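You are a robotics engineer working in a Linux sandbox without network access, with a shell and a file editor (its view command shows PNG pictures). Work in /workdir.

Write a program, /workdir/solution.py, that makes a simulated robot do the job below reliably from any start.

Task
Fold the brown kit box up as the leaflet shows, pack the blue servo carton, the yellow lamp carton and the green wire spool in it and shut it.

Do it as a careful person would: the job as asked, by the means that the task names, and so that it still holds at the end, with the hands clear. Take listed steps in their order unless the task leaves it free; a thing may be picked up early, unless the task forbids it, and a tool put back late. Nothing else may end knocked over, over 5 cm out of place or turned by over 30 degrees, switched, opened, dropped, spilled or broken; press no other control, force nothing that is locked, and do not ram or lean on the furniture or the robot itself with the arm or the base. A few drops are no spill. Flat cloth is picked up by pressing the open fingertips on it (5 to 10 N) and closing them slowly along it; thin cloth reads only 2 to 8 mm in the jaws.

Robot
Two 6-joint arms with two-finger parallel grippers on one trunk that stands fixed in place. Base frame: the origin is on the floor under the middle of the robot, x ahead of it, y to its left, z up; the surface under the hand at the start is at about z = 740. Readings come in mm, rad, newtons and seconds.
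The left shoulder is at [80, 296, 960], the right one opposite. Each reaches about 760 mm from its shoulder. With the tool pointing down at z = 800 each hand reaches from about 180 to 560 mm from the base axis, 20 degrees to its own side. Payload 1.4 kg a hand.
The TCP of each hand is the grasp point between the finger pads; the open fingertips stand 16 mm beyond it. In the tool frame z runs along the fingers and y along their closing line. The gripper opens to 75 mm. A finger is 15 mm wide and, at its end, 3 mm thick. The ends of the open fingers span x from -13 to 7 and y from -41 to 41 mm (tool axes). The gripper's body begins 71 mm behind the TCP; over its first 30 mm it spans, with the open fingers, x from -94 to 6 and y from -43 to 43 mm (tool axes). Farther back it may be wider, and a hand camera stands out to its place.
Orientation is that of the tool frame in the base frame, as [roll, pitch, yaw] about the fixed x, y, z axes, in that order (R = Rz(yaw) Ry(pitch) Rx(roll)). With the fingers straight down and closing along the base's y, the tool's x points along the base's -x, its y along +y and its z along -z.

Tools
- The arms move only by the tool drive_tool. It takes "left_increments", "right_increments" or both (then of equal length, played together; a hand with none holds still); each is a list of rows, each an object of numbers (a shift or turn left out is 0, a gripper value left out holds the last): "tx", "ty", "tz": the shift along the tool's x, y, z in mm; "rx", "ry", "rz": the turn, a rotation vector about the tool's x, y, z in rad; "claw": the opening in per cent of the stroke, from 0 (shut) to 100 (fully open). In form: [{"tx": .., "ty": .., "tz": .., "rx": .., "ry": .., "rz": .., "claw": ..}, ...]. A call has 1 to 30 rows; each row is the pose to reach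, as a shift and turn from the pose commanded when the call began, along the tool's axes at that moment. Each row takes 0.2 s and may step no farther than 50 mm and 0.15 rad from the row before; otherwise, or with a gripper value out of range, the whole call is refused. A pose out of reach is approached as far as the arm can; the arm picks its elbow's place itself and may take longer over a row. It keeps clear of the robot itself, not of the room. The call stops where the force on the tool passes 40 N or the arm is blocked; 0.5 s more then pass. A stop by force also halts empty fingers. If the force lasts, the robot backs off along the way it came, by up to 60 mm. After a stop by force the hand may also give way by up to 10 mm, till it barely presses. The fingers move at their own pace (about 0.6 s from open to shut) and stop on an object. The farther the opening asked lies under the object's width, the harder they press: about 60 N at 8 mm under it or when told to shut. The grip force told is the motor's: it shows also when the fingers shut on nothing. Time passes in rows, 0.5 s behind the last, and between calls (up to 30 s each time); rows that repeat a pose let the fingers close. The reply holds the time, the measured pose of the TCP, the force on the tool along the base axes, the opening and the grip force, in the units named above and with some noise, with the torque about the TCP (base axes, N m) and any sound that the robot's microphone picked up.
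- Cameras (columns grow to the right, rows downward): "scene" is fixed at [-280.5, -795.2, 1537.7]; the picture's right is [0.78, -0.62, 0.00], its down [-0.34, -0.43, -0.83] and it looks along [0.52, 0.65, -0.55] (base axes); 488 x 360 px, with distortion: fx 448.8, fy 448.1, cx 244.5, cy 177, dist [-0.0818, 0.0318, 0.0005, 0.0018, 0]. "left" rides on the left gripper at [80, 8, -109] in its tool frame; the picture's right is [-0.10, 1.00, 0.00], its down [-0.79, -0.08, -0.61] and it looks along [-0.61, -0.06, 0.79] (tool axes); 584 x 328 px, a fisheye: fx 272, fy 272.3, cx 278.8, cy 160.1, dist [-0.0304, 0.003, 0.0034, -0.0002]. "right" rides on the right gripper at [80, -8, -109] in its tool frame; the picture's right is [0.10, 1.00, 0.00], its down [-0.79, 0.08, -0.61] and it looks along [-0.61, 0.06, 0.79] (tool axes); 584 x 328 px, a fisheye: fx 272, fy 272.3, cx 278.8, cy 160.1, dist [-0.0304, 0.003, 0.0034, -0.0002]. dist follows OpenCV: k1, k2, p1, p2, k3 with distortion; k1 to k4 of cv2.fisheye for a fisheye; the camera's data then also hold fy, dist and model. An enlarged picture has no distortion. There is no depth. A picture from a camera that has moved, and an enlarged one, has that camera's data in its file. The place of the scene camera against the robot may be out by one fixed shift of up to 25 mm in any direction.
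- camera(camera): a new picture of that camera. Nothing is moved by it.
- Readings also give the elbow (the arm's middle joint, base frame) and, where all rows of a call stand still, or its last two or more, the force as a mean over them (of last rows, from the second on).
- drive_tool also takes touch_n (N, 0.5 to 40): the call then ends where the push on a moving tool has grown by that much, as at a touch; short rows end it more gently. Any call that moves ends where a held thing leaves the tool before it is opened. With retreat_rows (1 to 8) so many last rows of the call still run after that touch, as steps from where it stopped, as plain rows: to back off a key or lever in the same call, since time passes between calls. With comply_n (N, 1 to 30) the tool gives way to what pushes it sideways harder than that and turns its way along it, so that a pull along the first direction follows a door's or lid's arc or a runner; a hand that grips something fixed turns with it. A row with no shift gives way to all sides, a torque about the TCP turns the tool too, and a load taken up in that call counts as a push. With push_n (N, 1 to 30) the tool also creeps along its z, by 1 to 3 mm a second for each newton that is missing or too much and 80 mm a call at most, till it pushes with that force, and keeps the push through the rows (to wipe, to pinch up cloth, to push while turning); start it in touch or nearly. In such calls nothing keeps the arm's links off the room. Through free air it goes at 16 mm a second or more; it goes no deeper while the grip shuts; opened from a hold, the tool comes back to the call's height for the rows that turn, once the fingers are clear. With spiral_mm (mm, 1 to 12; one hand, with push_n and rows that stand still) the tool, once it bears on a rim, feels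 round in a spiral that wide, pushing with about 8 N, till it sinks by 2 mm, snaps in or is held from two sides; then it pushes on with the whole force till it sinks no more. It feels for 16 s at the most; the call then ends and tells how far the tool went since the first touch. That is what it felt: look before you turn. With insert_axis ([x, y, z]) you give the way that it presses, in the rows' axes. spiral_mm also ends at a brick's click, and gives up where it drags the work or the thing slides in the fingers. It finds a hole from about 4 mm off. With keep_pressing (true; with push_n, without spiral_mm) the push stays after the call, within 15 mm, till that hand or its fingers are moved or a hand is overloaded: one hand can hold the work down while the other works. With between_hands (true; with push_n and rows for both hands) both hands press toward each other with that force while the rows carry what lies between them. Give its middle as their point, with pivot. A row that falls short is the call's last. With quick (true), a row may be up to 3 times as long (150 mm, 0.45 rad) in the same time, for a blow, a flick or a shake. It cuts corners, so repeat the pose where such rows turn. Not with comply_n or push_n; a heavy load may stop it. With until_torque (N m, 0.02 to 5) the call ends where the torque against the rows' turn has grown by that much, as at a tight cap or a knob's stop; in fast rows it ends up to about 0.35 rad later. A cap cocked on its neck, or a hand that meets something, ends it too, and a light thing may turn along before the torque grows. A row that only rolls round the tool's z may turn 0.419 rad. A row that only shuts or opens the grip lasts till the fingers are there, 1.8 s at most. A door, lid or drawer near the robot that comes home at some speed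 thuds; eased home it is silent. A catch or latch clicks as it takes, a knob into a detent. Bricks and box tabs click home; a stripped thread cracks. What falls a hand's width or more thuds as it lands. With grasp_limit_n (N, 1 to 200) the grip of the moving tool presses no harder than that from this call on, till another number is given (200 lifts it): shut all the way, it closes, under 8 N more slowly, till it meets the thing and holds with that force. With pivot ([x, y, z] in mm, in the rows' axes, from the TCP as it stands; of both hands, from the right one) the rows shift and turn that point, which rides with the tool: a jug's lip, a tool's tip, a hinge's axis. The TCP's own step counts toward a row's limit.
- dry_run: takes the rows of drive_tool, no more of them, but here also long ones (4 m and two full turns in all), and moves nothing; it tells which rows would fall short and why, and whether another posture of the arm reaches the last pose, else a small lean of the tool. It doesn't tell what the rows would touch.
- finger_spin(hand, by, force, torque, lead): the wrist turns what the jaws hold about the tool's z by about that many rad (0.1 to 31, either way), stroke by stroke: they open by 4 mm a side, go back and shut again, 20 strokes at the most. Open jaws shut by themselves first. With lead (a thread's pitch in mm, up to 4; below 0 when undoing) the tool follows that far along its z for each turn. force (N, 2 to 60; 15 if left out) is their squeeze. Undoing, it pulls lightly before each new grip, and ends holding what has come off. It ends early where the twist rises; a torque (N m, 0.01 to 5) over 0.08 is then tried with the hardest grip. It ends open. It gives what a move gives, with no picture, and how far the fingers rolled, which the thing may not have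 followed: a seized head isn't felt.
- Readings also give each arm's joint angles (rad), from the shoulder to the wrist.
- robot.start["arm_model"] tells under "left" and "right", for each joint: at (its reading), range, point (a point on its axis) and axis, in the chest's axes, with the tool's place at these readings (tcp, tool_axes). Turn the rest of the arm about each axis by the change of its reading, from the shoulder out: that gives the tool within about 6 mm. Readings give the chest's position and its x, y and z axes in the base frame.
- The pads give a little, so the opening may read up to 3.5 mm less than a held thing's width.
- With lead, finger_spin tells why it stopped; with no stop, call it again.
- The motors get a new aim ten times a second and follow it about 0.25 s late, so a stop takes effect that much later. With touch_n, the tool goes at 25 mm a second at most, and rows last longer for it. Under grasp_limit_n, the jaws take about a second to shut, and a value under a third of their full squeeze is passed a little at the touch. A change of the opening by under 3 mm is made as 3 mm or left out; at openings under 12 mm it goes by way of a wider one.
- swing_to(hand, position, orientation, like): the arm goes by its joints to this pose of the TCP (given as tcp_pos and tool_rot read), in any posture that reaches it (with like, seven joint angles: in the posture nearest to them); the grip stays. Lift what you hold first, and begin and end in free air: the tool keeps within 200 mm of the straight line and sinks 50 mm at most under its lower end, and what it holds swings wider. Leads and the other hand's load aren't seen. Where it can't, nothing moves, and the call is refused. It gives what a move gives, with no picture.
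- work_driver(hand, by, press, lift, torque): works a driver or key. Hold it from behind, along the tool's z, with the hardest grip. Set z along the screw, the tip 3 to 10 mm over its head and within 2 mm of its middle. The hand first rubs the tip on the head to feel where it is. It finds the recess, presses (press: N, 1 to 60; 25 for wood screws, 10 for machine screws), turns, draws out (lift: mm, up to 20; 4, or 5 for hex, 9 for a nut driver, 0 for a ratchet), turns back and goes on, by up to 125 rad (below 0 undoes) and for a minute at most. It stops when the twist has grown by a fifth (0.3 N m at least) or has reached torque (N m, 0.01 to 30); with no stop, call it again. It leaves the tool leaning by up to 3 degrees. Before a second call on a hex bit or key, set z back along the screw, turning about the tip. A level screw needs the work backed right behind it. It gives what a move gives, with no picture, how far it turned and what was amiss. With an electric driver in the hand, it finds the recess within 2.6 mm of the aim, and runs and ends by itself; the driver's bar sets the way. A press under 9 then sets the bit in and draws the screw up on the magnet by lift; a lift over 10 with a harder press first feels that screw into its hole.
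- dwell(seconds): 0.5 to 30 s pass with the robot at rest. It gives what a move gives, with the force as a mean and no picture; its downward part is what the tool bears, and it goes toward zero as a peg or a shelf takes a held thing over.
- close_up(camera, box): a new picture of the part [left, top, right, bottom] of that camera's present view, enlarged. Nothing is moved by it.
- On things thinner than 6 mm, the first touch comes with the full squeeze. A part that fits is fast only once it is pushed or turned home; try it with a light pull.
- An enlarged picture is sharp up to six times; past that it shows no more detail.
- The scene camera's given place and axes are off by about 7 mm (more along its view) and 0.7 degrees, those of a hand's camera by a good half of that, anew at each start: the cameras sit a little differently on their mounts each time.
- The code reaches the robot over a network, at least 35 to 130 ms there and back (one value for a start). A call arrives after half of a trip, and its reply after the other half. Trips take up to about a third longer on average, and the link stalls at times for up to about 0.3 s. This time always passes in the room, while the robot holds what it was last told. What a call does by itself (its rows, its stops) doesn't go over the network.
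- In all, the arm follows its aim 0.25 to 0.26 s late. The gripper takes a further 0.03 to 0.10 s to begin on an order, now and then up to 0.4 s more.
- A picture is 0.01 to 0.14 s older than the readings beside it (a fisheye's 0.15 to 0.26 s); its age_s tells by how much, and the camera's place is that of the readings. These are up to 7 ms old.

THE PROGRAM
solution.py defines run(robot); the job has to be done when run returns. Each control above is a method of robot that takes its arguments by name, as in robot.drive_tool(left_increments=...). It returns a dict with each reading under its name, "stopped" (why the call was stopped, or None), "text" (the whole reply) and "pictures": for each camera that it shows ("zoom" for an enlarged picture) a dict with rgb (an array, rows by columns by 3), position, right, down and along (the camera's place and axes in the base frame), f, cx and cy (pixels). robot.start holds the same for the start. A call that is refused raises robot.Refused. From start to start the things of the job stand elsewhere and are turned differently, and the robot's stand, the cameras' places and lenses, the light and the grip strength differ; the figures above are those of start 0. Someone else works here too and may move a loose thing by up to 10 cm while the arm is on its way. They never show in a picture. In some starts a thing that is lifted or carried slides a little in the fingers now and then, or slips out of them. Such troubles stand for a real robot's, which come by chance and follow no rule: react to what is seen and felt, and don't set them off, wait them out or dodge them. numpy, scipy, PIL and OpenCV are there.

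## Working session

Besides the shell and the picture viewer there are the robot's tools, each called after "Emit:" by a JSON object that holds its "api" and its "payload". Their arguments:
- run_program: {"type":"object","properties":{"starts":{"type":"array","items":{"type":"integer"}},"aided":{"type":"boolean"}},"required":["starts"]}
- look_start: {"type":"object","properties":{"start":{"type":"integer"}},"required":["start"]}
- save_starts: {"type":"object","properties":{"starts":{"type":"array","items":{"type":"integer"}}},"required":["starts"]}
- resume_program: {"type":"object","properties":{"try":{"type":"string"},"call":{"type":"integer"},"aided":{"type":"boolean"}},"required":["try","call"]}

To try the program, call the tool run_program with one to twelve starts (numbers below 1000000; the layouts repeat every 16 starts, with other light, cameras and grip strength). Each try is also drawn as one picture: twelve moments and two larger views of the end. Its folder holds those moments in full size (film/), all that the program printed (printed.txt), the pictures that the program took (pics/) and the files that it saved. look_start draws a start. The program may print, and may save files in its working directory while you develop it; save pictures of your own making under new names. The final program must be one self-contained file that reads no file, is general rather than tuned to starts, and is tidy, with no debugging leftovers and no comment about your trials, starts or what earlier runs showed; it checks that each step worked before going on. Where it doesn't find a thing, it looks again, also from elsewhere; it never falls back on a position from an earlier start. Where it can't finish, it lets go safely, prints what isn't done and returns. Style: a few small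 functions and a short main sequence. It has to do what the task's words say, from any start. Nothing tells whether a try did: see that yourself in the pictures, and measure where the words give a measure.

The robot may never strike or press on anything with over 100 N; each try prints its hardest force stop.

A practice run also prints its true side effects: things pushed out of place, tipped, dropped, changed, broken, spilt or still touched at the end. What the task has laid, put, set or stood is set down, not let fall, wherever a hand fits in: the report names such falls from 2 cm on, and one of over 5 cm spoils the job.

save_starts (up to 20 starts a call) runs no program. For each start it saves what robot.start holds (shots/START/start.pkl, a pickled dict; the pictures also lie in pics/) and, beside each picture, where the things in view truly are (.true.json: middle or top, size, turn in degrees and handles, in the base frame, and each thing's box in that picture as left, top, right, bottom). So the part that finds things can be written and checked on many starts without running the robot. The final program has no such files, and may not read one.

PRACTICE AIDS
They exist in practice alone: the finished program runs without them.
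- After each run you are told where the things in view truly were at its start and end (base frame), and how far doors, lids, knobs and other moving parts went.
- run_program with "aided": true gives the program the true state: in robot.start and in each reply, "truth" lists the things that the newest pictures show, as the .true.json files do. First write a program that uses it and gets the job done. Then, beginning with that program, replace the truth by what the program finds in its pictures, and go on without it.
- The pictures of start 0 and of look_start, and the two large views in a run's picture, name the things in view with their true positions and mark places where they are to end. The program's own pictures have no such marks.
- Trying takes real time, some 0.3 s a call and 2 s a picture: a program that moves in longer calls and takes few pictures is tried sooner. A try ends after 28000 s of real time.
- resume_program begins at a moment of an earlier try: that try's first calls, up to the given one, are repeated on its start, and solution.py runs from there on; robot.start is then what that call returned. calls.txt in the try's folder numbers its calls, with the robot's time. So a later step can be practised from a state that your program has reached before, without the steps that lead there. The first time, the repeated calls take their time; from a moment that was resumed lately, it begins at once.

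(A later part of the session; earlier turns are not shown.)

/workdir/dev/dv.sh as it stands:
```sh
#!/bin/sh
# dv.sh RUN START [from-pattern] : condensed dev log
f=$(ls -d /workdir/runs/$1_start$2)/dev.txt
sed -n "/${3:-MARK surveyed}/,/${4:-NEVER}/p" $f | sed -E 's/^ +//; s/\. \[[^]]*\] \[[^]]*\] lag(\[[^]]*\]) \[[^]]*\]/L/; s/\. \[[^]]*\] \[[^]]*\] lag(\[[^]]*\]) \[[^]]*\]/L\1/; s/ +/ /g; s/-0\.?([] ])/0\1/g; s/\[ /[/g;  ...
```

```bash
cd /workdir/dev; ./dv.sh 074 20 "MARK sides" | cut -c1-300 | head -70; echo; echo ------; ./dv.sh 074 8 | cut -c1-200 | grep -v "^L" | head -120
```

```text
MARK sides 252.0 (340,-193,96) rs92 rfe-41 rbe-42 ls96 lfe-30 lbe-45
PUSH left back ear
plan (340,-193,96) -inf None way [[406.0, 23.0, 179.0]]
SLIDE [33. 108. 41.] left side right 0.99
see28 r t264 152/11 (343,-193,96) T (348,-188,96)  ;. pinched left side [10.9 -21.5 -4.4] [0.0, -0.05, -1.0] w2 ls90 ;. carried w2 ls90 lfe-34
see29 r t283 91/8 (372,-87,137) ls90 T (379,-83,137) lfe-34 
SLIDE [33. 110. 42.] right side right 1.0
see30 r t288 138/18 (372,-87,137) lfe-35 T (379,-83,137)  ;. pinched right side [8.8 1.9 -0.1] [-0.01, 0.0, -1.0] w2 rs89
SAYS 294.6 heard: thud ;. carried w2 rs89
see31 r t299 114/20 (403,17,177) T (414,22,177) rs89 
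plan (403,17,177) -0.37 right
see32 l t310 134/12 (406,16,177) rs91 T (414,22,177)  ;hold left [6.9 -23.6 4.4] [0.0, 0.34, -0.94]
ASTRAY right [5.4 4.3 -8.1 -1.1 0.5 -0.7] False
see33 r t318 19/128 (402,17,177) T (414,22,177) | amiss bw l lf rs rbe rlw ls
TROUBLE the box is not where it was
SAYS 324.1 right hand out of reach, approached as far as the arm can: row 3 (row 3: joint 4 at its end (1 is at the shoulder); short by 13.0 mm and 0.0 rad)
SAYS 329.9 stopped in row 19 (right hand): the arm was blocked; the commanded pose is now the measured one
see34 r t333 29/94 (407,20,178) fw4 bw-4 lfe-42 llw-2 T (397,46,179) fw0 bw0 lfe-35 | amiss fw bw rs rlw ls lfe llw
see35 r t342 101/10 (390,41,179) T (397,46,179) 
PUSH left back ear
plan (390,41,179) -0.83 right
see36 l t349 186/8 (391,41,179) T (397,46,179)  ;hold left [-40.3 -41.4 0.6] [-0.18, 0.3, -0.94]
see37 r t355 81/6 (392,41,179) T (397,46,179)  ;work right [[0.64, -0.73, 0.25], [-0.19, -0.46, -0.87], [-134.52, 87.52, 54.62]]
L 
L 
L lbe-33
L lbe-5
L ls94 lbe25
L ls93 lbe43
L lbe74
L lbe101
L ls87 lbe127
L ls82 lbe153
L ls82 lbe151
L ls82 lbe157 ;. held ls82 lbe157
see38 r t383 131/18 (388,41,180) ls83 lbe94 T (397,46,179) 
PUSH right front ear
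plan (388,41,180) -inf None way [[329.0, -182.0, 135.0]]
SLIDE [-59. -223. -45.] right side left 0.93
see39 l t397 175/49 (390,42,179) T (397,46,179) | amiss lf rlw ;. pinched right side [10.5 -50.7 -3.] [-0.02, -0.02, -1.0] w2  ;. carried w2 
see40 l t409 116/17 (329,-177,135) rs90 T (336,-172,135) | amiss rlw
plan (329,-177,135) 0.52 left
see41 r t425 136/15 (330,-176,135) T (336,-172,135)  ;hold right [-52.9 56.3 5.1] [0.0, 0.0, -1.0]
see42 l t433 132/5 (331,-178,135) T (336,-172,135)  ;work left [[-0.07, 0.86, 0.5], [-0.04, 0.5, -0.87], [152.34, -60.24, 50.65]]
L 
L 
L rfe-21
L rfe1
L rs93 rfe29
L rs92 rfe49
L rs92 rfe79
L rfe102
L rfe131
L rfe128
L rs85 rfe150
L rs84 rfe159 ;. held rs84 rfe159
see43 l t461 171/18 (329,-178,135) rs83 rfe93 T (336,-172,135) 
see44 l t469 147/8 (331,-177,135) rfe96 T (336,-172,135) 
PUSH right back ear
plan (331,-177,135) -inf None
TRANSFER green wire spool -2.14 ('left', 1, 60, [[0.07, 0.03, -1.0], [-1.38, -1.0, 20.69]], '(567,174,66)')
see45 nothing
TROUBLE the green wire spool is nowhere to be seen
see46 r t566 149/11 (331,-176,135) rs85 T (336,-172,135) 
PUSH right back ear
plan (331,-176,135) -inf None
TRANSFER green wire spool -2.51 ('left', 1, 60, [[0.03, 0.03, -1.0], [-0.58, -1.22, 20.45]], '(450,60,43)')
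see47 nothing
TROUBLE the green wire spool is nowhere to be seen

------

MARK surveyed 94.3 (351,-79,174) 
PRY left side
plan (351,-79,174) 0.97 right
see14 r t101 107/1 (352,-79,174) T (351,-79,173)  ;along 0.0 lean 0 side 1 tilt 42 ;. squeezed w68  ;. tilted w44 ls12
see15 r t117 108/0 (352,-79,174) T (350,-80,173) 
PRY left side
plan (352,-79,174) 0.95 right
see16 r t121 110/4 (350,-79,174) T (350,-80,173)  ;along -19.333333333333336 lean 0 side 1 tilt 42 ;. squeezed w69  ;. tilted w45 ls53
see17 r t140 122/5 (329,-78,175) ls31 T (327,-79,174) 
TURN left side
plan (329,-78,175) 0.12 right
see18 r t146 115/7 (327,-79,175) T (327,-79,174) 
SAYS 149.3 stopped in row 1 (right hand): the held thing left the tool; the commanded pose is now the measured one ;. pinched left side [20.9 -58.3 16.6] [0.22, -0.06, -0.97] w19 stopped in row 1 (rig
see19 r t160 128/11 (324,-79,175) T (324,-78,174) 
PUSH left side 155
plan (324,-79,175) -inf None way [[327.0, -136.0, 154.0]]
SLIDE [3. -57. -21.] left side right 0.68
see20 r t169 108/10 (325,-79,175) T (324,-78,174)  ;. pinched left side [14.1 -55.3 -3.] [0.18, -0.02, -0.98] w2 ls78 ;. carried w2 ls79
see21 r t182 111/20 (325,-132,154) T (323,-133,153) | amiss rfe
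plan (325,-132,154) -0.28 right
see22 l t196 104/9 (324,-131,153) T (323,-133,153)  ;hold left [62.4 -30.6 4.4] [-0.15, -0.08, -0.99]
see23 r t202 124/7 (324,-131,153) T (323,-133,153)  ;work right [[0.4, -0.81, 0.43], [0.43, -0.25, -0.87], [-138.66, 3.19, 30.8]]
see24 r t228 151/4 (323,-131,153) ls94 lfe-40 T (323,-133,153) 
PRY right side
plan (323,-131,153) 0.09 right
see25 r t247 107/3 (324,-132,153) T (323,-133,153)  ;along -58.0 lean 18 side -1 tilt 21 ;. squeezed w66  ;. tilted w45 rs5
see26 r t262 114/1 (323,-133,154) rs6 T (321,-132,153) 
PRY right side
plan (323,-133,154) 0.13 right
see27 r t266 106/3 (322,-132,154) T (321,-132,153)  ;along -58.0 lean 18 side -1 tilt 21 ;. squeezed w68  ;. tilted w61 rs33
see28 r t282 135/20 (324,-132,154) rs12 T (320,-133,153) | amiss b
PRY right side
plan (324,-132,154) 0.12 right
see29 r t286 109/4 (321,-132,154) T (320,-133,153)  ;along -58.0 lean 18 side -1 tilt 21 ;. squeezed w66  ;. tilted w61 rs42
see30 r t302 138/25 (325,-133,154) rs18 T (320,-133,153) 
PRY right side
plan (325,-133,154) 0.11 right
see31 r t307 113/2 (321,-133,154) T (320,-133,153)  ;along -58.0 lean 18 side -1 tilt 21 ;. squeezed w68  ;. tilted w62 rs48
see32 r t324 119/15 (320,-133,154) rs22 T (319,-133,153) | amiss ls
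PRY right side
plan (320,-133,154) 0.0 right
see33 r t330 112/4 (319,-132,154) T (319,-133,153)  ;along -58.0 lean 18 side -1 tilt 28 ;. squeezed w64 l0 ;. tilted w52 l0 rs60
see34 r t347 173/3 (321,-137,153) T (321,-136,153) 
TURN right side
plan (321,-137,153) -inf None way [[420.0, -459.0, 212.0]]
SLIDE [49. -161. 29.] left side right 0.99
see35 r t359 135/9 (322,-136,153) T (321,-136,153)  ;. pinched left side [9.5 -13.3 -4.7] [0.01, 0.01, -1.0] w2 ls89 ;. carried w2 ls88
see36 r t372 113/18 (363,-294,182) ls89 T (359,-294,181) 
SLIDE [57. -165. 30.] left side right 0.95
see37 r t381 145/33 (362,-293,182) T (359,-294,181) | amiss b llw ;. pinched left side [9.3 45.7 -6.1] [0.02, 0.02, -1.0] w2  ;. carried w2 
see38 r t394 176/3 (417,-456,211) T (413,-458,211) 
plan (417,-456,211) 0.71 right
see39 r t401 101/6 (416,-457,211) T (413,-458,211)  ;. pinched right side [28.2 15.1 1.4] [-0.74, 0.07, -0.67] w2 rs40 ;. carried w2 rs41
see40 r t419 209/29 (423,-456,211) rs41 T (417,-459,211) 
TURN right side
plan (423,-456,211) 0.8 right
see41 r t424 102/9 (423,-457,211) T (417,-459,211)  ;. pinched right side [24. 35.5 3.8] [-0.72, 0.08, -0.69] w2  ;. carried w2 rs44
see42 r t440 208/23 (424,-458,211) rs44 T (419,-460,210) 
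TURN right side
plan (424,-458,211) 0.82 right
see43 r t446 101/12 (423,-459,211) T (419,-460,210)  ;. pinched right side [23.9 52.9 3.6] [-0.71, 0.02, -0.71] w2  ;. carried w2 
see44 r t468 198/20 (423,-459,211) rs46 T (419,-460,210) | amiss bw lbe
PUSH right side 155
plan (423,-459,211) -inf None
TRANSFER yellow lamp carton 0.49 ('left', 1, 60, [[-0.07, 0.03, -1.0], [-2.6, -0.21, 19.73]], '(498,388,281)')
see45 nothing
item yellow lamp carton 1 (340,198,280) 20.0 0.8 0 ([341.0, 196.0, 750.0], 100.0, 0)
see46 nothing
item yellow lamp carton 1 (342,202,97) 20.0 1.6 0 ([341.0, 196.0, 750.0], 100.0, 0)
close [2.6 3.4 0.] -3 [-1.1 0.5 0.4] ;. grasped w35 
see47 nothing
item yellow lamp carton 1 (334,200,82) 20.0 2.3 8 ([338.0, 195.0, 750.0], 96.0, 0)
slip 0.5 ;. set [-1.2 1.3 0.4] w35 
see48 nothing
item yellow lamp carton 1 (497,385,280) 20.0 0.9 0 ([499.0, 383.0, 750.0], 100.0, 0)
plan (423,-459,211) -inf None
plan (423,-459,211) -inf None
TRANSFER green wire spool 0.54 ('left', 1, 60, [[0.02, 0.01, -1.0], [-0.53, 0.83, 20.49]], '(339,442,306)')
see49 nothing
item green wire spool 1 (385,321,324) 22.0 0.4 0 ([387.0, 321.0, 751.0], 171.0, 0)
see50 nothing
item green wire spool 1 (386,322,80) 22.0 0.4 0 ([387.0, 321.0, 751.0], 171.0, 0)
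close [0.2 1.2 0.] 0 [-1.6 0.4 0.4] ;. grasped w45 
see51 nothing
item green wire spool 1 (384,320,39) 22.0 0.4 8 ([385.0, 319.0, 751.0], 170.0, 1)
slip 1.3 ;. set [-1.9 0.3 -1.2] w45 
see52 nothing
item green wire spool 1 (336,441,16) 22.0 0.5 0 ([339.0, 440.0, 751.0], 166.0, 0)
plan (423,-459,211) -inf None
TRANSFER blue servo carton -0.37 ('left', 0, 60, [[-0.02, 0.51, -0.86], [0.14, -5.93, 20.48]], '(617,407,261)')
see53 nothing
item blue servo carton 1 (583,240,111) 22.0 0.6 0 ([587.0, 241.0, 751.0], -69.0, 0)
see54 nothing
item blue servo carton 1 (584,240,292) 22.0 0.6 3 ([587.0, 241.0, 751.0], -69.0, 0)
close [0.8 0.2 0.] 0 [-0.7 1.1 1.2] ;. grasped w59 
see55 nothing
item blue servo carton 1 (585,242,291) 22.0 0.6 1 ([587.0, 242.0, 751.0], -69.0, 0)
slip 2.2 ;. set [-1.7 0.2 -0.1] w59 
see56 nothing
item blue servo carton 1 (614,407,80) 22.0 0.7 0 ([618.0, 406.0, 751.0], -100.0, 0)
plan (423,-459,211) -inf None
TROUBLE the work is out of reach
see57 r t586 148/8 (423,-458,211) T (419,-460,210) 
PUSH right side 155
plan (423,-458,211) -inf None
plan (423,-458,211) -inf None
TROUBLE the work is out of reach
see58 l t620 139/54 (423,-457,211) rlw-5 T (419,-460,210) rlw0 | amiss l
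PUSH right side 155
plan (423,-457,211) -inf None
plan (423,-457,211) -inf None
TROUBLE the work is out of reach
see59 r t643 162/5 (423,-458,211) rlw-2 T (419,-460,210) 
see60 l t653 177/44 (420,-459,211) lf-7 rlw-5 T (419,-460,210) lf0 rlw0 
PUSH right side 155
plan (420,-459,211) -inf None
plan (420,-459,211) -inf None
TROUBLE the work is out of reach
see61 r t676 157/17 (422,-459,211) lf-2 rlw-3 T (419,-460,210) | amiss lbe
```

```bash
cd /workdir/dev; for s in 25 27 10 14 30 23 28 17 8; do echo "== $s"; sed -n '/^SHUT/,$p' ../runs/074_start$s/dev.txt | grep -v "^  plan\|work\|apart" | sed -n '9,24p' | cut -c1-140; done 2>&1 | head -120
```

```text
== 25
     . [ 0.  -3.1 -3.9] [-0.3  1.5  1.1] lag[-2.5 -0.5  1.2] [ 1.1  1.6 -0.3] w39  bw91 l49 rbe96
     . [ 0.  -2.6 -4.9] [-0.4  1.5  1.2] lag[-2.6 -0.9  0.4] [ 1.3  1.7 -0.3] w39  bw91 l59 rbe96
    see138 l t1675 115/2 (405,-18,174) l60 | true (405,-13,175)  
     . [0. 0. 0.] [0. 0. 0.] lag[0.8 0.6 0.7] [-0.1 -1.4 -2.1] w46  l64 rbe96
     . [ 0.  0. -1.] [0.1 0.  0.1] lag[-2.3  1.3  5. ] [-0.1 -1.6 -2.6] w46  l65 rbe96
     . [-0.   1.4 -1.7] [ 0. -0.  1.] lag[-1.7 -2.6  2. ] [-0.3 -4.3 -3.6] w39  l69 rbe96
     . [-0.   3.8 -2.7] [-0.1 -0.3  1.4] lag[-1.9 -3.8  0. ] [ 0.3 -5.9 -5.2] w36  l74 rbe96
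     . [-0.   6.6 -3.6] [-0.2 -0.8  1.6] lag[-1.3  0.3  0.4] [ 0.6 -5.  -5.6] w27  bw86 l81 rbe89
     . [-0.   6.8 -3.1] [-0.3 -0.7  1.6] lag[-0.5  0.9  0.7] [ 0.8 -4.7 -6.1] w27  bw87 l85 rbe89
     . [-0.   6.5 -2.2] [-0.3 -0.6  1.6] lag[  0.3  -0.7 -10.5] [ 0.6 -4.8 -5.9] w27  bw87 l88 lf42 rbe89
     . [-0.   6.5 -2.2] [-0.7  0.5 -0.1] lag[-0.1 -1.4 -7.9] [ 0.8 -5.1 -5.9] w27  bw87 l89 lf34 rbe89
     . [0. 0. 0.] [0. 0. 0.] lag[-1.5 -0.2  0.8] [-0.2  3.4 -4.5] w36  bw87 l88 lf40 rbe89
     . [0. 0. 0.] [-0.1 -0.1  0.1] lag[ 0.  -0.3 -0.2] [-0.3  3.6 -4.5]   bw87 l88 lf41 rbe89
     . [ 0.  0. -1.] [-0.1 -0.1  0.1] lag[-1.   1.6  3.5] [-0.3  3.4 -4.5]   bw87 l88 lf41 rbe89
     . [ 0.   0.  -1.5] [-0.1 -0.1  0.7] lag[-1.4  0.4 -6.5] [-0.5  4.  -5.1]   bw87 l90 lf26 rbe89
     . [ 0.   0.  -1.5] [-0.3  0.2 -0.7] lag[-1.6  1.5 -6.4] [-0.2  3.4 -5.1]   bw87 l90 lf24 rbe89
== 27
     . [-0.  -3.1 -3.9] [-0.1  1.5  1. ] lag[-1.   0.9 -0.5] [-0.1  0.5 -0.1] w36  wt92 iw87 bw91 l50 rbe95 lbe91
     . [-0.  -2.6 -4.9] [-0.1  1.7  1. ] lag[-1.   0.1 -0.6] [-0.1  0.3 -0.1] w36  wt92 iw87 bw91 l59 rbe95 lbe92
    see164 l t1949 121/2 (404,-19,175) l61 | true (405,-15,174) rbe95 
     . [0. 0. 0.] [0. 0. 0.] lag[0.2 0.3 0.8] [ 0.4 -1.3 -2. ] w46  wt92 iw87 l65 rbe95 lbe92
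     . [ 0.  0. -1.] [0.  0.  0.1] lag[-0.   0.5  2.9] [ 0.4 -1.2 -2.2] w43  wt92 iw87 l65 rbe95 lbe92
     . [-0.   1.4 -1.7] [ 0.1 -0.   0.6] lag[-1.5 -1.9  1. ] [ 0.4 -2.5 -3.4] w40  wt92 iw87 l68 rbe95 lbe92
     . [-0.   3.5 -2.6] [ 0.  -0.3  0.9] lag[-2.4  0.5  1.7] [-0.1 -2.6 -4.3] w34  wt92 iw87 l72 lf69 rbe95 lbe92
     . [-0.   5.9 -3.4] [-0.1 -0.3  1.1] lag[-3.3  3.7  4.9] [ 0.4 -2.7 -4.9] w26  wt92 iw87 l76 lf96 rbe95 lbe92
     . [-0.   5.9 -3.4] [-0.3  0.   1.5] lag[-2.8  3.1  4.4] [ 0.3 -2.6 -4.9] w26  wt92 iw87 l76 lf97 rbe95 lbe92
     . [-0.   6.1 -2.9] [-0.4  0.3  1.8] lag[-2.3  0.1 -1.3] [ 0.4 -2.1 -5.3] w26  wt92 iw87 bw86 l81 lf100 rbe89 lbe89
     . [-0.   5.9 -2. ] [-0.7  0.5  1.5] lag[-0.3 -0.9 -1.1] [ 1.9 -1.7 -8.1] w26  wt92 iw87 bw87 l87 lf101 rbe89 lbe89
     . [0. 0. 0.] [0. 0. 0.] lag[-0.9  0.8  1. ] [ 0.2  2.  -1.4] w35  wt92 iw87 bw87 l87 lf91 rbe89 lbe89
     . [0. 0. 0.] [-0.   0.1  0.1] lag[-1.9 -1.   0. ] [ 0.   2.1 -1.3]   wt92 iw87 bw87 l87 lf91 rbe89 lbe89
     . [ 0.  0. -1.] [-0.2 -0.   0.1] lag[-1.   1.   3.1] [ 0.5  1.8 -1.5]   wt92 iw87 bw87 l87 lf91 rbe89 lbe89
     . [ 0.   0.  -1.5] [-0.2 -0.1  0.6] lag[-0.5  0.3  1.4] [-0.5  3.8 -4. ]   wt92 iw87 bw87 l93 lf86 rbe89 lbe89
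     . pressed True   wt92 iw87 bw87 l93 lf86 rbe89 lbe89
== 10
     . [ 0.  -3.1 -3.9] [-0.1  1.7  0.9] lag[-2.   0.8  0.8] [ 0.4  1.  -0.2] w39  bw90 l49
     . [ 0.  -2.6 -4.9] [-0.2  2.   1.1] lag[-2.1  0.   0.1] [ 0.6  0.7 -0.3] w39  bw90 l57
    see132 l t1606 110/3 (406,-20,175) l59 | true (408,-18,175)  
     . [0. 0. 0.] [0. 0. 0.] lag[ 0.7  2.1 -0.1] [ 0.2 -0.7 -1.1] w46  
     . [ 0.  0. -1.] [ 0.1  0.2 -0.1] lag[-1.2  1.8  1.3] [ 0.2 -0.8 -1.7] w43  l62
     . [-0.   1.4 -1.7] [0.  0.3 0.1] lag[-2.8  0.6  2.8] [-0.  -2.4 -3. ] w38  l67 lf63
     . [-0.   3.5 -2.6] [-0.1  0.2  0.5] lag[-3.6  0.9  3.2] [ 0.3 -3.5 -3.9] w33  l68 lf80
     . [-0.   5.9 -3.4] [-0.2  0.1  0.8] lag[-3.6 -1.3  1.4] [ 0.7 -4.5 -3.6] w27  l70 lf107
     . [-0.   6.1 -2.9] [-0.4 -0.1  1.1] lag[-3.2 -2.6 -0.1] [ 0.7 -4.4 -4.1] w27  l75 lf107
     . [-0.   5.8 -2. ] [-0.6 -0.5  1.2] lag[-2.6 -4.1 -1.4] [ 0.5 -3.  -5.7] w27  bw86 l84 lf102 rbe89
     . [0. 0. 0.] [0. 0. 0.] lag[-1.2 -0.1  0.5] [-0.9  2.9 -2. ] w36  bw86 l82 lf92 rbe89
     . [0. 0. 0.] [-0.1 -0.   0. ] lag[-0.1  0.1 -1. ] [-0.8  3.  -2.1]   bw86 l82 lf92 rbe89
     . [ 0.  0. -1.] [-0.1  0.  -0.2] lag[-1.3  0.8 -2. ] [-1.2  3.3 -3. ]   bw87 l85 lf91 rbe89
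     . [ 0.   0.  -1.5] [-0.3  0.2 -0.6] lag[-1.9  2.   2.6] [ 0.5  4.6 -5.2]   bw87 l94 lf86 rbe89
     . pressed True   bw87 l94 lf86 rbe89
    see133 l t1632 89/15 (406,-19,175) l92 lf90 | true (408,-19,175) lf86 rbe90 
== 14
     . [ 0.  -3.1 -3.9] [-0.2  2.   0.8] lag[-0.6  2.1 -0.4] [ 0.4  0.2 -0.5] w39  wt95 iw84 bw90 l49 rlw89 lbe92
     . [ 0.  -2.6 -4.9] [-0.2  2.5  1. ] lag[-0.8  0.1 -1. ] [ 0.7  0.8 -0.4] w39  wt95 iw84 bw90 l58 rlw89 lbe92
    see141 l t1703 111/5 (405,-15,174) l58 | true (406,-5,175) wt95 iw84 
     . [0. 0. 0.] [0. 0. 0.] lag[-0.7 -0.2  2.7] [ 0.2 -1.7 -2.3] w46  wt95 iw84 l63 rlw89 lbe92
     . [ 0.  0. -1.] [-0.  -0.1  0.5] lag[-0.5  1.3  1.5] [ 0.2 -1.7 -2.3] w43  wt95 iw84 l63 rlw89 lbe92
     . [-0.   1.4 -1.7] [-0.  -0.   0.7] lag[-1.2 -0.8  0.6] [ 0.6 -2.2 -3.5] w39  wt95 iw84 l66 rlw89 lbe92
     . [-0.   3.5 -2.6] [-0.1 -0.1  0.9] lag[-1.2 -0.5  2.1] [ 1.  -2.8 -4.2] w33  wt95 iw84 l68 lf81 rlw89 lbe92
     . [-0.   5.9 -3.4] [-0.1 -0.4  1.3] lag[-0.6 -0.3  1.8] [ 1.4 -3.6 -4.7] w27  wt95 iw84 l70 lf106 rlw89 lbe92
     . [-0.   6.1 -2.9] [-0.1 -0.6  1.6] lag[-0.2 -1.8 -2.6] [ 1.4 -3.6 -4.7] w27  wt95 iw84 l73 lf106 rlw89 lbe92
     . [-0.   5.8 -2. ] [-0.1 -0.7  1.3] lag[ 0.2 -3.1 -2.5] [ 1.  -3.2 -6.5] w27  wt95 iw84 l81 lf106 rlw89 lbe92
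     . [0. 0. 0.] [0. 0. 0.] lag[0.6 1.3 0.3] [-0.4  2.6 -2.7] w36  wt95 iw84 bw86 l82 lf92 rlw89 lbe91
     . [0. 0. 0.] [ 0.   0.2 -0. ] lag[-0.5 -0.3  1. ] [-0.2  2.4 -2.7]   wt95 iw84 bw86 l82 lf92 rlw89 lbe90
     . [ 0.  0. -1.] [0.  0.1 0.2] lag[-0.1  0.7 -1.1] [-1.2  3.3 -3.7]   wt95 iw84 bw86 l84 lf91 rbe89 rlw89 lbe89
     . [ 0.   0.  -1.5] [-0.   0.2 -0.1] lag[-2.3  0.4  3.6] [ 0.7  4.1 -5.5]   wt95 iw84 bw87 l94 lf86 rbe89 rlw89 lbe89
     . pressed True   wt95 iw84 bw87 l94 lf86 rbe89 rlw89 lbe89
    see142 l t1730 114/13 (406,-12,175) bw87 l93 lf90 | true (406,-4,175) wt95 iw84 lf86 rlw88 lbe89 
== 30
     . [ 0.  -3.1 -3.9] [-0.2  0.8  0.5] lag[-0.5 -0.3  0.6] [ 0.7  1.5 -0.3] w39  bw91 l46 rbe93 lbe93
     . [ 0.  -2.6 -4.9] [-0.2  0.7  0.6] lag[-0.6 -1.1 -0.7] [ 0.6  1.4 -0.2] w39  bw91 l55 rbe93 lbe93
    see167 l t1971 109/10 (407,-18,175) l56 | true (407,-8,175) rbe93 lbe93 
     . [0. 0. 0.] [0. 0. 0.] lag[1.3 1.1 2.5] [-0.4 -1.2 -2. ] w46  l60 rbe93 lbe93
     . [ 0.  0. -1.] [0.1 0.  0.4] lag[0.1 0.9 0.4] [-0.1 -1.7 -3.1] w43  l63 rbe93 lbe93
     . [-0.   1.4 -1.7] [0.2 0.1 0.5] lag[-1.1 -0.4  1.3] [ 0.1 -3.  -3.8] w39  l66 lf63 rbe93 lbe93
     . [-0.   3.5 -2.6] [0.1 0.  0.7] lag[-1.1  0.9  5.1] [ 0.4 -4.8 -4.4] w34  l68 lf82 rbe93 lbe93
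     . [-0.1  6.  -3.4] [ 0.2 -0.3  1.6] lag[-1.2 -2.   1.7] [ 0.4 -5.9 -4. ] w28  l70 lf106 rbe93 lbe93
     . [-0.1  6.2 -2.9] [ 0.2 -0.8  2.1] lag[-0.9 -5.3 -2.7] [ 0.5 -4.6 -5.1] w28  bw87 l76 lf104 rbe93 lbe93
     . [-0.1  6.2 -2.9] [ 0.3 -1.7  2.2] lag[-1.  -4.4 -1.8] [ 0.3 -4.  -6. ] w28  bw86 l78 lf104 rbe93 lbe93
     . [-0.1  5.9 -2. ] [ 0.3 -2.4  2.3] lag[-0.9 -3.3 -4.5] [ 0.2 -3.2 -7.7] w28  bw86 l83 lf98 rbe89 lbe89
     . [0. 0. 0.] [0. 0. 0.] lag[-0.3 -0.4  1.1] [-0.6  1.3 -1.5] w37  bw86 l84 lf92 rbe89 lbe89
     . [0. 0. 0.] [ 0.  -0.2  0.3] lag[-0.3 -1.2 -1.1] [-0.7  1.4 -1.5]   bw86 l84 lf92 rbe89 lbe89
     . [ 0.  0. -1.] [-0.  -0.2  0.1] lag[-0.9  1.1  1.3] [-1.2  2.6 -2.2]   bw87 l85 lf91 rbe89 lbe89
     . [ 0.   0.  -1.5] [-0.  -0.2  0.3] lag[-2.4  1.8  2.8] [-1.3  3.1 -4. ]   bw87 l93 lf86 rbe89 lbe89
     . pressed True   bw87 l93 lf86 rbe89 lbe89
== 23
     . [-0.  -3.1 -3.9] [-0.2  1.4  1.2] lag[-0.7 -0.1  0.5] [ 0.3  0.2 -0.7] w39  wt81 iw98 bw91 l49 rbe94 lbe96
     . [-0.  -2.6 -4.9] [-0.2  1.4  1.2] lag[-1.2 -0.8  0.1] [ 0.3  0.1 -0.7] w39  wt81 iw98 bw91 l57 rbe94 lbe96
    see161 l t1913 113/4 (406,-19,174) l58 | true (408,-14,174) wt81 iw98 rbe94 
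     . [0. 0. 0.] [0. 0. 0.] lag[0.7 0.3 2.3] [-0.3 -1.2 -1.6] w46  wt81 iw98 l62 rbe94 lbe96
     . [ 0.  0. -1.] [ 0.1 -0.   0.4] lag[-2.1  1.3  4.1] [-0.2 -1.8 -2.3] w43  wt81 iw98 l64 rbe94 lbe96
     . [-0.   1.4 -1.7] [ 0.1 -0.1  1.1] lag[-2.6 -0.5  1.5] [-0.4 -3.3 -3.8] w39  wt81 iw98 l67 rbe95 lbe96
     . [-0.   3.5 -2.6] [-0.  -0.2  1.3] lag[-3.1 -0.2  1.9] [-0.3 -4.  -4.8] w34  wt81 iw98 l72 lf69 rbe95 lbe96
     . [-0.   6.  -3.4] [-0.2 -0.3  1.6] lag[-3.3  2.5  2.6] [ 0.2 -4.3 -5.4] w27  wt81 iw98 l75 lf92 rbe95 lbe96
     . [-0.   6.1 -2.9] [-0.4  0.1  1.6] lag[-2.8 -0.4  0. ] [ 0.6 -3.8 -6. ] w27  wt81 iw98 bw86 l81 lf96 rbe89 lbe89
     . [-0.   5.9 -2. ] [-0.7  0.1  1.4] lag[-1.6 -0.6 -1.2] [ 0.7 -3.9 -6.2] w27  wt81 iw98 bw87 l86 lf96 rbe89 lbe89
     . [0. 0. 0.] [0. 0. 0.] lag[-0.5 -0.  -0. ] [ 0.5  2.9 -4. ] w36  wt81 iw98 bw87 l86 lf91 rbe89 lbe89
     . [0. 0. 0.] [-0.  0. -0.] lag[-0.9 -0.2  1.2] [ 0.5  3.  -3.9]   wt81 iw98 bw87 l86 lf91 rbe89 lbe89
     . [ 0.  0. -1.] [-0.1 -0.1  0.2] lag[-2.5  2.1  3.9] [ 0.4  3.2 -4.2]   wt81 iw98 bw87 l87 lf91 rbe89 lbe89
     . [ 0.   0.  -1.5] [-0.1 -0.   0.8] lag[-1.9  2.7  1. ] [-0.5  4.1 -5.8]   wt81 iw98 bw87 l93 lf87 rbe89 lbe89
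     . pressed True   wt81 iw98 bw87 l93 lf87 rbe89 lbe89
    see162 l t1940 91/1 (404,-16,174) bw87 l92 lf90 | true (408,-12,174) wt81 iw98 lf86 rbe90 lbe90 
== 28
     . [ 0.  -3.1 -3.9] [-0.1  0.8  1. ] lag[-1.6 -1.7  1.6] [ 0.6  1.1 -0.4] w39  wt81 iw98 bw91 l47 rbe96
     . [ 0.  -2.6 -4.9] [-0.3  0.6  1. ] lag[-1.5 -2.5  0.4] [ 1.   1.1 -0.6] w39  wt81 iw98 bw91 l55 rbe96
    see136 l t1627 100/17 (406,-14,175) l54 | true (409,-12,175) wt81 iw98 rbe96 
     . [0. 0. 0.] [0. 0. 0.] lag[-0.3  1.3 -1.1] [-0.3 -0.9 -0.5] w46  wt81 iw98 rbe96
     . [ 0.  0. -1.] [-0.   0.1 -0.2] lag[-1.   2.5  2.1] [-1.2 -0.1 -3.7] w43  wt81 iw98 l62 rbe96
     . [ 0.   1.4 -1.7] [-0.   0.3  0. ] lag[-3.5  3.   3.6] [-1.  -1.6 -4.9] w40  wt81 iw98 l66 lf68 rbe96
     . [ 0.   3.6 -2.6] [-0.2  0.4  0.4] lag[-3.3  1.3  4.7] [-0.1 -5.  -4. ] w34  wt81 iw98 l70 lf90 rbe96
     . [ 0.   6.  -3.4] [-0.2  0.2  1.1] lag[-3.1 -2.4  1.1] [ 0.4 -7.4 -2.7] w27  wt81 iw98 bw87 l73 lf110 rbe96
     . [ 0.   6.2 -2.9] [-0.3 -0.2  1.4] lag[-2.8 -5.3 -2.1] [ 0.3 -7.  -3.8] w27  wt81 iw98 bw86 l78 lf110 rbe92
     . [ 0.   6.2 -2.9] [-0.4 -1.1  1.5] lag[-2.7 -4.4 -0.7] [ 1.  -6.1 -5. ] w27  wt81 iw98 bw86 l78 lf106 rbe89
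     . [ 0.   6.  -2.1] [-0.4 -1.9  1.8] lag[-0.4 -3.2 -3.4] [ 1.5 -5.3 -6.3] w27  wt81 iw98 bw86 l84 lf101 rbe89
     . [0. 0. 0.] [0. 0. 0.] lag[-0.5  0.1 -0. ] [-0.3  3.4 -0.8] w36  wt81 iw98 bw86 l82 lf92 rbe89
     . [0. 0. 0.] [-0.  0. -0.] lag[-1.   1.2 -0.4] [-0.2  3.3 -0.9]   wt81 iw98 bw86 l82 lf92 rbe89
     . [ 0.  0. -1.] [-0.1  0.2 -0.2] lag[-0.4  0.9 -0.2] [-0.6  4.  -2.5]   wt81 iw98 bw87 l85 lf91 rbe89
     . [ 0.   0.  -1.5] [-0.2  0.3 -0.3] lag[-1.7  1.7  2.4] [-1.3  4.7 -3.6]   wt81 iw98 bw87 l94 lf86 rbe89
     . pressed True   wt81 iw98 bw87 l94 lf86 rbe89
== 17
```

```bash
cd /workdir/dev; cat p5_see.py
```

```text
# ---------------------------------------------------------------- views

def table_grey(rgb):
    """The colour cast of a camera, from the bright and dull parts of its picture."""
    pixels = rgb.reshape(-1, 3) + 1.0
    light = pixels.mean(1)
    grey = np.median(pixels[(light > np.median(light)) & (pixels[:, 0] < 1.35 * pixels[:, 2]) & (pixels.max(1) < 248)], 0)
    return grey / grey.mean()


def parts_with(mask, seeds):
    """The connected parts of a mask that hold a seed."""
    _, labels = cv2.connectedComponents(mask.astype(np.uint8))
    return np.isin(labels, labels[seeds & mask])


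SHELF_BALLS = np.c_[(*grid((120, 70, 10), np.arange(-405, 406, 27), 845, 50),)]


class Sight:
    """A camera at a pose, and the part of its picture that the shelf and the balls of the arms leave clear."""

    def __init__(self, picture, camera, arms):
        self.picture, self.camera = picture, camera
        self.clear = np.pad(np.ones(np.subtract(picture["rgb"].shape[:2], 8), np.uint8), 4)
        balls = np.vstack([arms, SHELF_BALLS])
        centres = apply(inv(camera), balls[:, :3])
        far = norm(centres, axis=1)
        circles = np.c_[project(picture, centres), 1.1 * picture["f"] * np.arcsin(np.minimum(balls[:, 3] / far, 1))]
        for x, y, radius in circles[(far > balls[:, 3] + 25) & (centres[:, 2] > 0.15 * far)].round().astype(int).tolist():
            cv2.circle(self.clear, (x, y), radius, 0, -1)

    def pixels(self, points):
        return project(self.picture, apply(inv(self.camera), points))

    def read(self, image, points):
        """The image's values at points in the room; zero where these do not show."""
        local = apply(inv(self.camera), points)
        x, y = np.moveaxis(np.clip(project(self.picture, local) + 0.5, 0, np.subtract(image.shape[::-1], 1)).astype(int), -1, 0)
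        return image[y, x] * self.clear[y, x] * (local[..., 2] > 0.5 * norm(local, axis=-1))

    def shows(self, points):
        return self.read(self.clear, points) > 0


class View(Sight):
    """A picture, sorted by colours."""

    def __init__(self, picture, camera, arms, grey):
        super().__init__(picture, camera, arms)
        red, green, blue = cv2.split(cv2.GaussianBlur((picture["rgb"] / grey).astype(np.float32), (0, 0), 0.7) + 3)
        self.light, self.warmth = (red + green + blue) / 3, red - blue
        warm, lush, lit = np.log(red / blue), np.log(green / red), self.light > 22
        yellowish = lit & (warm > 0.13) & (abs(red - green - 0.2 * self.warmth) < 0.15 * self.warmth + 1)
        self.colours = {"brown": lit & (warm > 0.17) & (lush < -0.24 * warm) & (lush > -0.55 * warm),
                        "yellow": parts_with(yellowish, (warm > 0.9) & (lush > -0.2 * warm)),
                        "blue": lit & (warm < -0.17) & (blue > 1.05 * green),
                        "green": lit & (lush > 0.24) & (green > 1.08 * blue),
                        "white": (self.light > 0.5 * np.percentile(self.light, 88)) & (abs(warm) < 0.17) & (lush < 0.045)}
        self.card = cv2.GaussianBlur(self.colours["brown"] - 1.0 * self.colours["white"], (0, 0), 1.5)


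def search(rig, score, around, spread, count):
    """The pose on the table that scores best, by trials spread about a pose and then ever closer round the best ones."""
    x = rig.random.uniform(-1, 1, (count, 3)) * spread
    for share in 1.5 / count ** (1 / 3) * 0.55 ** np.arange(7):
        best = x[np.argsort(-score(around @ level(*x.T)))[:30]]
        x = np.vstack([best, *(best + rig.random.normal(0, share, (15, *best.shape)) * spread)])
    return around @ level(*best[0])


def locate(rig, views, points, weights, around, spread):
    """Where a thing stands whose points of weight 1 are brown and those of weight -1 white; None if it does not show."""
    def score(poses):
        return sum(view.read(view.card, apply(poses, points)) for view in views) @ weights

    pose = search(rig, score, around, spread, int(np.clip(np.prod(spread) / 2000, 1000, 1.2e6 / len(points))))
    seen = sum(view.shows(apply(pose, points)) for view in views) @ abs(weights)
    return pose if seen > 0.2 * abs(weights).sum() and score(pose) > 0.45 * seen else None


# ---------------------------------------------------------------- seeing the box

def edge_samples():
    """Points along all the panels' outlines: the panel's number, the point and the outline's direction in its frame."""
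    rows = [(k, a + t * (b - a), unit(b - a)) for k, outline in enumerate(OUTLINES.values())
            for a, b in zip(outline, np.roll(outline, -1, 0)) for t in np.arange(3, norm(b - a) - 1, 6) / norm(b - a)]
    return map(np.array, zip(*rows))


def hangs_on(panel, crease):
    return panel is not None and (panel == crease or hangs_on(PANELS[panel][0], crease))


EDGE_PANEL, EDGE_POINT, EDGE_WAY = edge_samples()
HANGS_ON = np.array([[hangs_on(panel, crease) for crease in CREASES] for panel in PANELS])
STENCILS = np.array([cv2.fillPoly(np.zeros((220, 280), np.uint8), [(outline[:, :2] + 110).round().astype(int)], 1)
                     for outline in OUTLINES.values()])
POSE_DOUBT, CAMERA_DOUBT, UNSEEN, FLAT = (3.0, 3.0, 1.0), (1.0, 1.0, 1.0, 0.3, 0.3, 0.3), 15.0, 7.0


def surface(box, step):
    """Points spread over all the box's panels, in its own frame."""
    points = []
    for name, stencil in zip(PANELS, STENCILS):
        y, x = step * np.array(np.nonzero(stencil[5::step, 5::step])) - 105
        points.append(apply(inv(box.pose) @ box.frame(name), np.c_[x, y, 0 * x]))
    return np.vstack(points)


def locate_box(rig, views, box, spread):
    points = surface(box, 21)
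    return locate(rig, views, points, np.ones(len(points)), box.pose, spread)


def first_hit(frames, eye, points):
    """The panel that each ray from the eye through the points meets first, or -1, and how far behind its point."""
    local = inv(frames)
    origin, rays = apply(local, eye)[:, None], unit(points - eye) @ np.swapaxes(local[:, :3, :3], 1, 2)
    far = -origin[..., 2] / (rays[..., 2] + 1e-9)
    x, y = np.moveaxis(np.clip(origin[..., :2] + far[..., None] * rays[..., :2] + 110.5, 0, (279, 219)).astype(int), -1, 0)
    far = np.where((far > 0) & (STENCILS[np.arange(len(frames))[:, None], y, x] > 0), far, np.inf)
    return np.where(far.min(0) < np.inf, far.argmin(0), -1), far.min(0) - norm(points - eye, axis=-1)


def visible_edges(sight, box):
    """The box's edges that show: their panels, points, directions across them, a pixel's size there, whether card
    lies behind, and how far they shift with the box's pose, its creases and the camera's pose."""
    frames, eye = np.array([*box.frames.values()]), sight.camera[:3, 3]
    own = frames[EDGE_PANEL]
    points, along = ((own[:, :3, :3] @ v[..., None])[..., 0] for v in (EDGE_POINT, EDGE_WAY))
    normal, ray = own[:, :3, 2], points + own[:, :3, 3] - eye
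    outward = np.cross(along, normal)
    points = eye + ray - CARD / 2 * normal * np.sign(dot(normal, ray) * dot(outward, ray))[:, None]
    across, size = unit(np.cross(along, ray)), norm(ray, axis=1) / sight.picture["f"]
    across *= np.sign(dot(across, outward))[:, None]
    inner, depth = first_hit(frames, eye, points - across * (2.5 * size + CARD / 2 * abs(dot(across, normal)))[:, None])
    outer, behind = first_hit(frames, eye, points + across * (2.5 * size + 1)[:, None])
    contrast = (outer < 0) | (behind * abs(dot(unit(ray), frames[outer, :3, 2])) > 7)
    seen = ((inner == EDGE_PANEL) | (depth > 8)) & contrast & sight.shows(points) & (abs(dot(along, unit(ray))) < 0.93)
    points, across = points[seen], across[seen]

    def turning(pivots, axes):
        return np.radians(np.einsum("npk,pk->np", np.cross(points[:, None] - pivots, across[:, None]), axes))

    shift = np.c_[across @ box.pose[:3, :2], turning(box.pose[None, :3, 3], Z[None]),
                  turning(frames[1:, :3, 3], -frames[1:, :3, 1]) * HANGS_ON[EDGE_PANEL[seen]],
                  -across @ sight.camera[:3, :3], -turning(eye[None], sight.camera[:3, :3].T)]
    return EDGE_PANEL[seen], points, across, size[seen], outer[seen] >= 0, shift


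def edge_noise(size, on_card):
    return 0.4 + size * (0.4 + 0.5 * on_card)


def edge_offsets(view, points, across, size, on_card, spread):
    """How far across from each point the picture shows an edge, or nan; the spread tells how far off it may be."""
    reach = np.ceil(min(30, 2 + 2.5 * np.max(spread / size, initial=0)))
    steps = np.arange(-reach, reach + 0.1, 0.5) * size[:, None]
    pixels = view.pixels(points[:, None] + steps[..., None] * across[:, None])
    light, warmth = sample(view.light, pixels), sample(view.warmth, pixels)
    fall = np.where(on_card[:, None], abs(light[:, :-4] - light[:, 4:]), warmth[:, :-4] - warmth[:, 4:])
    a, b, c, steps = fall[:, :-2], fall[:, 1:-1], fall[:, 2:], steps[:, 3:-3]
    strength = b / (np.minimum(light[:, :-6], light[:, 6:]) + 10) / (1 + on_card[:, None])
    merit = (b >= a) * (b > c) * (strength > 0.055) * np.sqrt(strength.clip(0, 0.25)) * np.exp(-0.5 * (steps / spread[:, None]) ** 2)
    best = np.arange(len(points)), merit.argmax(1)
    offsets = steps[best] + size / 4 * ((a - c) / np.minimum(a - 2 * b + c, -1e-6))[best]
    return np.where(merit[best] > 0.01, offsets, np.nan)


class Fit(NamedTuple):
    """A box fitted to a picture, with the camera's pose, the covariance that is left, and each panel's edge points that match and miss."""
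    box: Box
    camera: np.ndarray
    covariance: np.ndarray
    matches: np.ndarray
    misses: np.ndarray

    @property
    def merit(self):
        return sum(self.matches - 0.6 * self.misses)

    def beats(self, count, ratio):
        return sum(self.matches) > max(count, ratio * sum(self.misses))

    @property
    def good(self):
        return self.beats(40, 1.2)


def fit_box(view, box, doubt, used=np.ones(len(PANELS), bool), shares=(0.7, 0.45, 0.25, 0.12, 0.06, 0.03, 0)):
    """Fit the box's pose, its creases and the camera's pose to the edges in a view. The doubt tells how far off
    each of them may be, in mm and degrees, and the shares how much of that each round searches."""
    view, camera, x = copy(view), view.camera, 0 * doubt
    for share in shares:
        view.camera, fitted = camera @ exp6(np.r_[x[-6:-3], np.radians(x[-3:])]), box.changed(x[:-6])
        panels, points, across, size, on_card, shift = visible_edges(view, fitted)
        noise, vague = edge_noise(size, on_card), share * norm(shift * doubt, axis=1)
        offsets = edge_offsets(view, points, across, size, on_card, np.hypot(vague, 2 * noise))
        wanted, step = np.nan_to_num(offsets), 0 * x
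        for scale in (1, 0.5, 0.3, 0.3):
            weights = (np.isfinite(offsets) & used[panels]) / (np.hypot(noise, scale * vague) ** 2 + (wanted - shift @ step) ** 2) / 3
            information = shift.T @ (weights[:, None] * shift) + np.diag(doubt ** -2.0)
            step = np.linalg.solve(information, shift.T @ (weights * wanted) - x / doubt ** 2)
        x = x + step
    matched = abs(offsets - shift @ step) < 1.2 * noise
    return Fit(box.changed(x[:-6]), camera @ exp6(np.r_[x[-6:-3], np.radians(x[-3:])]), inv(information),
               *(np.bincount(panels[some], minlength=len(PANELS)) for some in (matched, ~matched)))


def doubts(rig):
    """How far off the box's pose, its creases and a camera's pose may be. While a crease is in doubt, so is the pose."""
    creases = np.maximum([rig.doubt[name] * (name not in rig.locked) for name in CREASES], 1.0)
    return np.r_[np.array(POSE_DOUBT) * (3 if creases.max() > 10 else 1), creases, CAMERA_DOUBT]


def agreement(view, box):
    """How well the box's edges lie on those of the picture."""
    _, points, across, size, on_card, _ = visible_edges(view, box)
    near = 1.5 * edge_noise(size, on_card)
    return np.where(abs(edge_offsets(view, points, across, size, on_card, near)) < near, 1, -0.6).sum()


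def best_fit(view, box, doubt):
    """Fit the box; a crease that may be far off is first left out of it, then tried at all its angles."""
    view, vague, angles = copy(view), doubt[3:-6] > 10, np.arange(-54, 109, 3.0)
    first = fit_box(view, box, doubt, ~HANGS_ON[:, vague].any(1))
    if not vague.any():
        return first
    view.camera, found = first.camera, first.box
    for name in np.array(CREASES)[vague]:
        scores = [agreement(view, found.folded({name: angle})) - min(abs(angle - box.angles[name]) / 5, 5) for angle in angles]
        found = found.folded({name: angles[np.argmax(scores)]})
    return max(fit_box(view, found, doubt, shares=(0.3, 0.15, 0.07, 0.03, 0)), fit_box(view, box, doubt), key=lambda fit: fit.merit)


def make_out(rig, view, box, slack=1):
    """The best fit of a box to a view, where it was or else where it has got to; the slack widens the doubt of its pose."""
    fit = best_fit(view, box, np.r_[slack * doubts(rig)[:3], doubts(rig)[3:]])
    for enough, spread in ((4, (120, 120, 40)), (1, (200, 200, 120))):
        pose = None if fit.beats(40, enough) else locate_box(rig, [view], box, spread)
        moved = fit if pose is None else best_fit(view, box.at(pose), np.r_[9, 9, 3, doubts(rig)[3:]])
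        fit = moved if moved.beats(40, 1.5) and moved.merit > fit.merit + 15 else fit
    return fit


def doubts_left(rig, fit):
    """How far off each crease may still be after a fit."""
    amiss = (fit.misses > 1.5 * fit.matches + 4)[1:] & [abs(rig.box.angles[name]) > FLAT for name in CREASES]
    unproven = (doubts(rig)[3:-6] > 10) & (fit.matches @ HANGS_ON < np.maximum(8, 1.5 * fit.misses @ HANGS_ON))
    return dict(zip(CREASES, np.where(amiss | unproven, UNSEEN, np.sqrt(np.diag(fit.covariance)[3:-6]))))


def observe(hand):
    """Look from where the hand is and correct what is known of the box, if the view shows it well; gives the fit."""
    rig, view = hand.rig, hand.view()
    fit = make_out(rig, view, rig.box)
    log_view(hand, view, fit)
    if fit.good:
        rig.doubt = doubts_left(rig, fit)
        rig.box = fit.box.folded({name: rig.box.angles[name] for name in CREASES if rig.doubt[name] > 10} | rig.locked)
        rig.things |= {item: rig.things[item]._replace(pose=rig.box.pose @ pose) for item, pose in rig.packed.items()}
    return fit


def unmoved(hand):
    """Look whether the box still stands where it did; someone may have moved it."""
    planned, fit = hand.rig.box.pose, observe(hand)
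    off = log6(inv(planned) @ hand.rig.box.pose)
    return norm(off[:2]) < 15 and abs(off[5]) < 0.09 and sum(fit.misses) < 1.2 * sum(fit.matches) + 25


def confirm(hand):
    if not unmoved(hand):
        raise Trouble("the box is not where it was")


def information(sight, box):
    """How much a view would tell of the box's pose, its creases and the camera's pose."""
    *_, size, on_card, shift = visible_edges(sight, box)
    shift = shift / (edge_noise(size, on_card) * (2 + on_card))[:, None]
    return shift.T @ shift


def viewpoints(hand, targets, near, far, margin):
    """Free poses from which the hand's camera looks at one of the targets, and their joint angles."""
    random, count = hand.rig.random, 1200
    targets = random.choice(targets, count)
    turns = rot(random.normal(size=(count, 3)), random.uniform(0, 35, count)) @ hand.pointing(targets, *random.uniform((-15, -120), (55, 120), (count, 2)).T)[:, :3, :3]
    poses = frame(targets, turns) @ frame(-apply(hand.mount, np.outer(random.uniform(near, far, count), (0, -0.28, 0.96))))
    q, room = hand.chain.solve(poses)
    poses = poses[(room > 0.15) & (q[:, 2] < 2.4)]
    poses = poses[np.minimum(hand.clearance(poses, hand.width, hand.rig.box), gap(hand.chain.balls(poses, hand.width), hand.other.balls()) - 25) > margin]
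    return poses, hand.chain.solve(poses)[0]


def face(hand, names, elsewhere):
    """Go where the box's pose and the named creases show best, if wanted away from where the hand is."""
    rig, chosen = hand.rig, [0, 1, 2, *(3 + CREASES.index(name) for name in names)]

    def doubt_left(pose):
        left = np.diag(inv(information(hand.sight(pose), rig.box) + np.diag(doubts(rig) ** -2.0)))
        return left[chosen].sum() ** 0.5

    poses, q = viewpoints(hand, [apply(rig.box.frame(name), np.mean(BOUNDS[name], 0)) for name in ("base", *names)], 190, 340, 25)
    way = abs(q - hand.chain.solve(hand.goal)[0]).max(-1)
    options = [(doubt_left(poses[n]) + 0.4 * way[n], n) for n in np.flatnonzero(way > 0.3 * elsewhere)[:50]]
    if options:
        hand.travel(poses[min(options)[1]])


def inspect(hand, *names):
    """Look at the box from the best places until its pose and the named creases are known well."""
    rig = hand.rig
    for attempt in range(6):
        if attempt:
            hand = hand.other if attempt % 2 == 0 else hand
            hand.other.park()
            rig.doubt.update({name: UNSEEN + 4 * attempt for name in names if rig.doubt[name] > 7})
        face(hand, names, attempt > 0)
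        if observe(hand).good and all(rig.doubt[name] < 4.5 + 0.5 * attempt for name in names):
            return
    raise Trouble("the box cannot be made out")


def tell_apart(hand, *states):
    """Which of these sets of angles the box shows best, looking from several places if that is not plain."""
    rig, merits = hand.rig, np.zeros(len(states))
    rig.doubt = {name: 6 if name in states[0] else 3 for name in CREASES}
    for attempt in range(4):
        face(hand, [*states[0]][:3], attempt > 0)
        view = hand.view()
        fits = [make_out(rig, view, rig.box.folded(state), 3) for state in states]
        log_view(hand, view, max(fits, key=lambda fit: fit.merit))
        merits += [fit.merit for fit in fits]
        print('  apart', merits)
        if merits.max() - np.sort(merits)[-2] > 40:
            break
    rig.box = fits[merits.argmax()].box
    return states[merits.argmax()]


def review(hand, angles):
    """Note the angles that a move should have left, and look how they are."""
    rig = hand.rig
    rig.box = rig.box.folded(angles | rig.locked)
    rig.doubt = {name: UNSEEN if name in angles else max(rig.doubt[name], 3) for name in CREASES}
    inspect(hand, *angles)
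```

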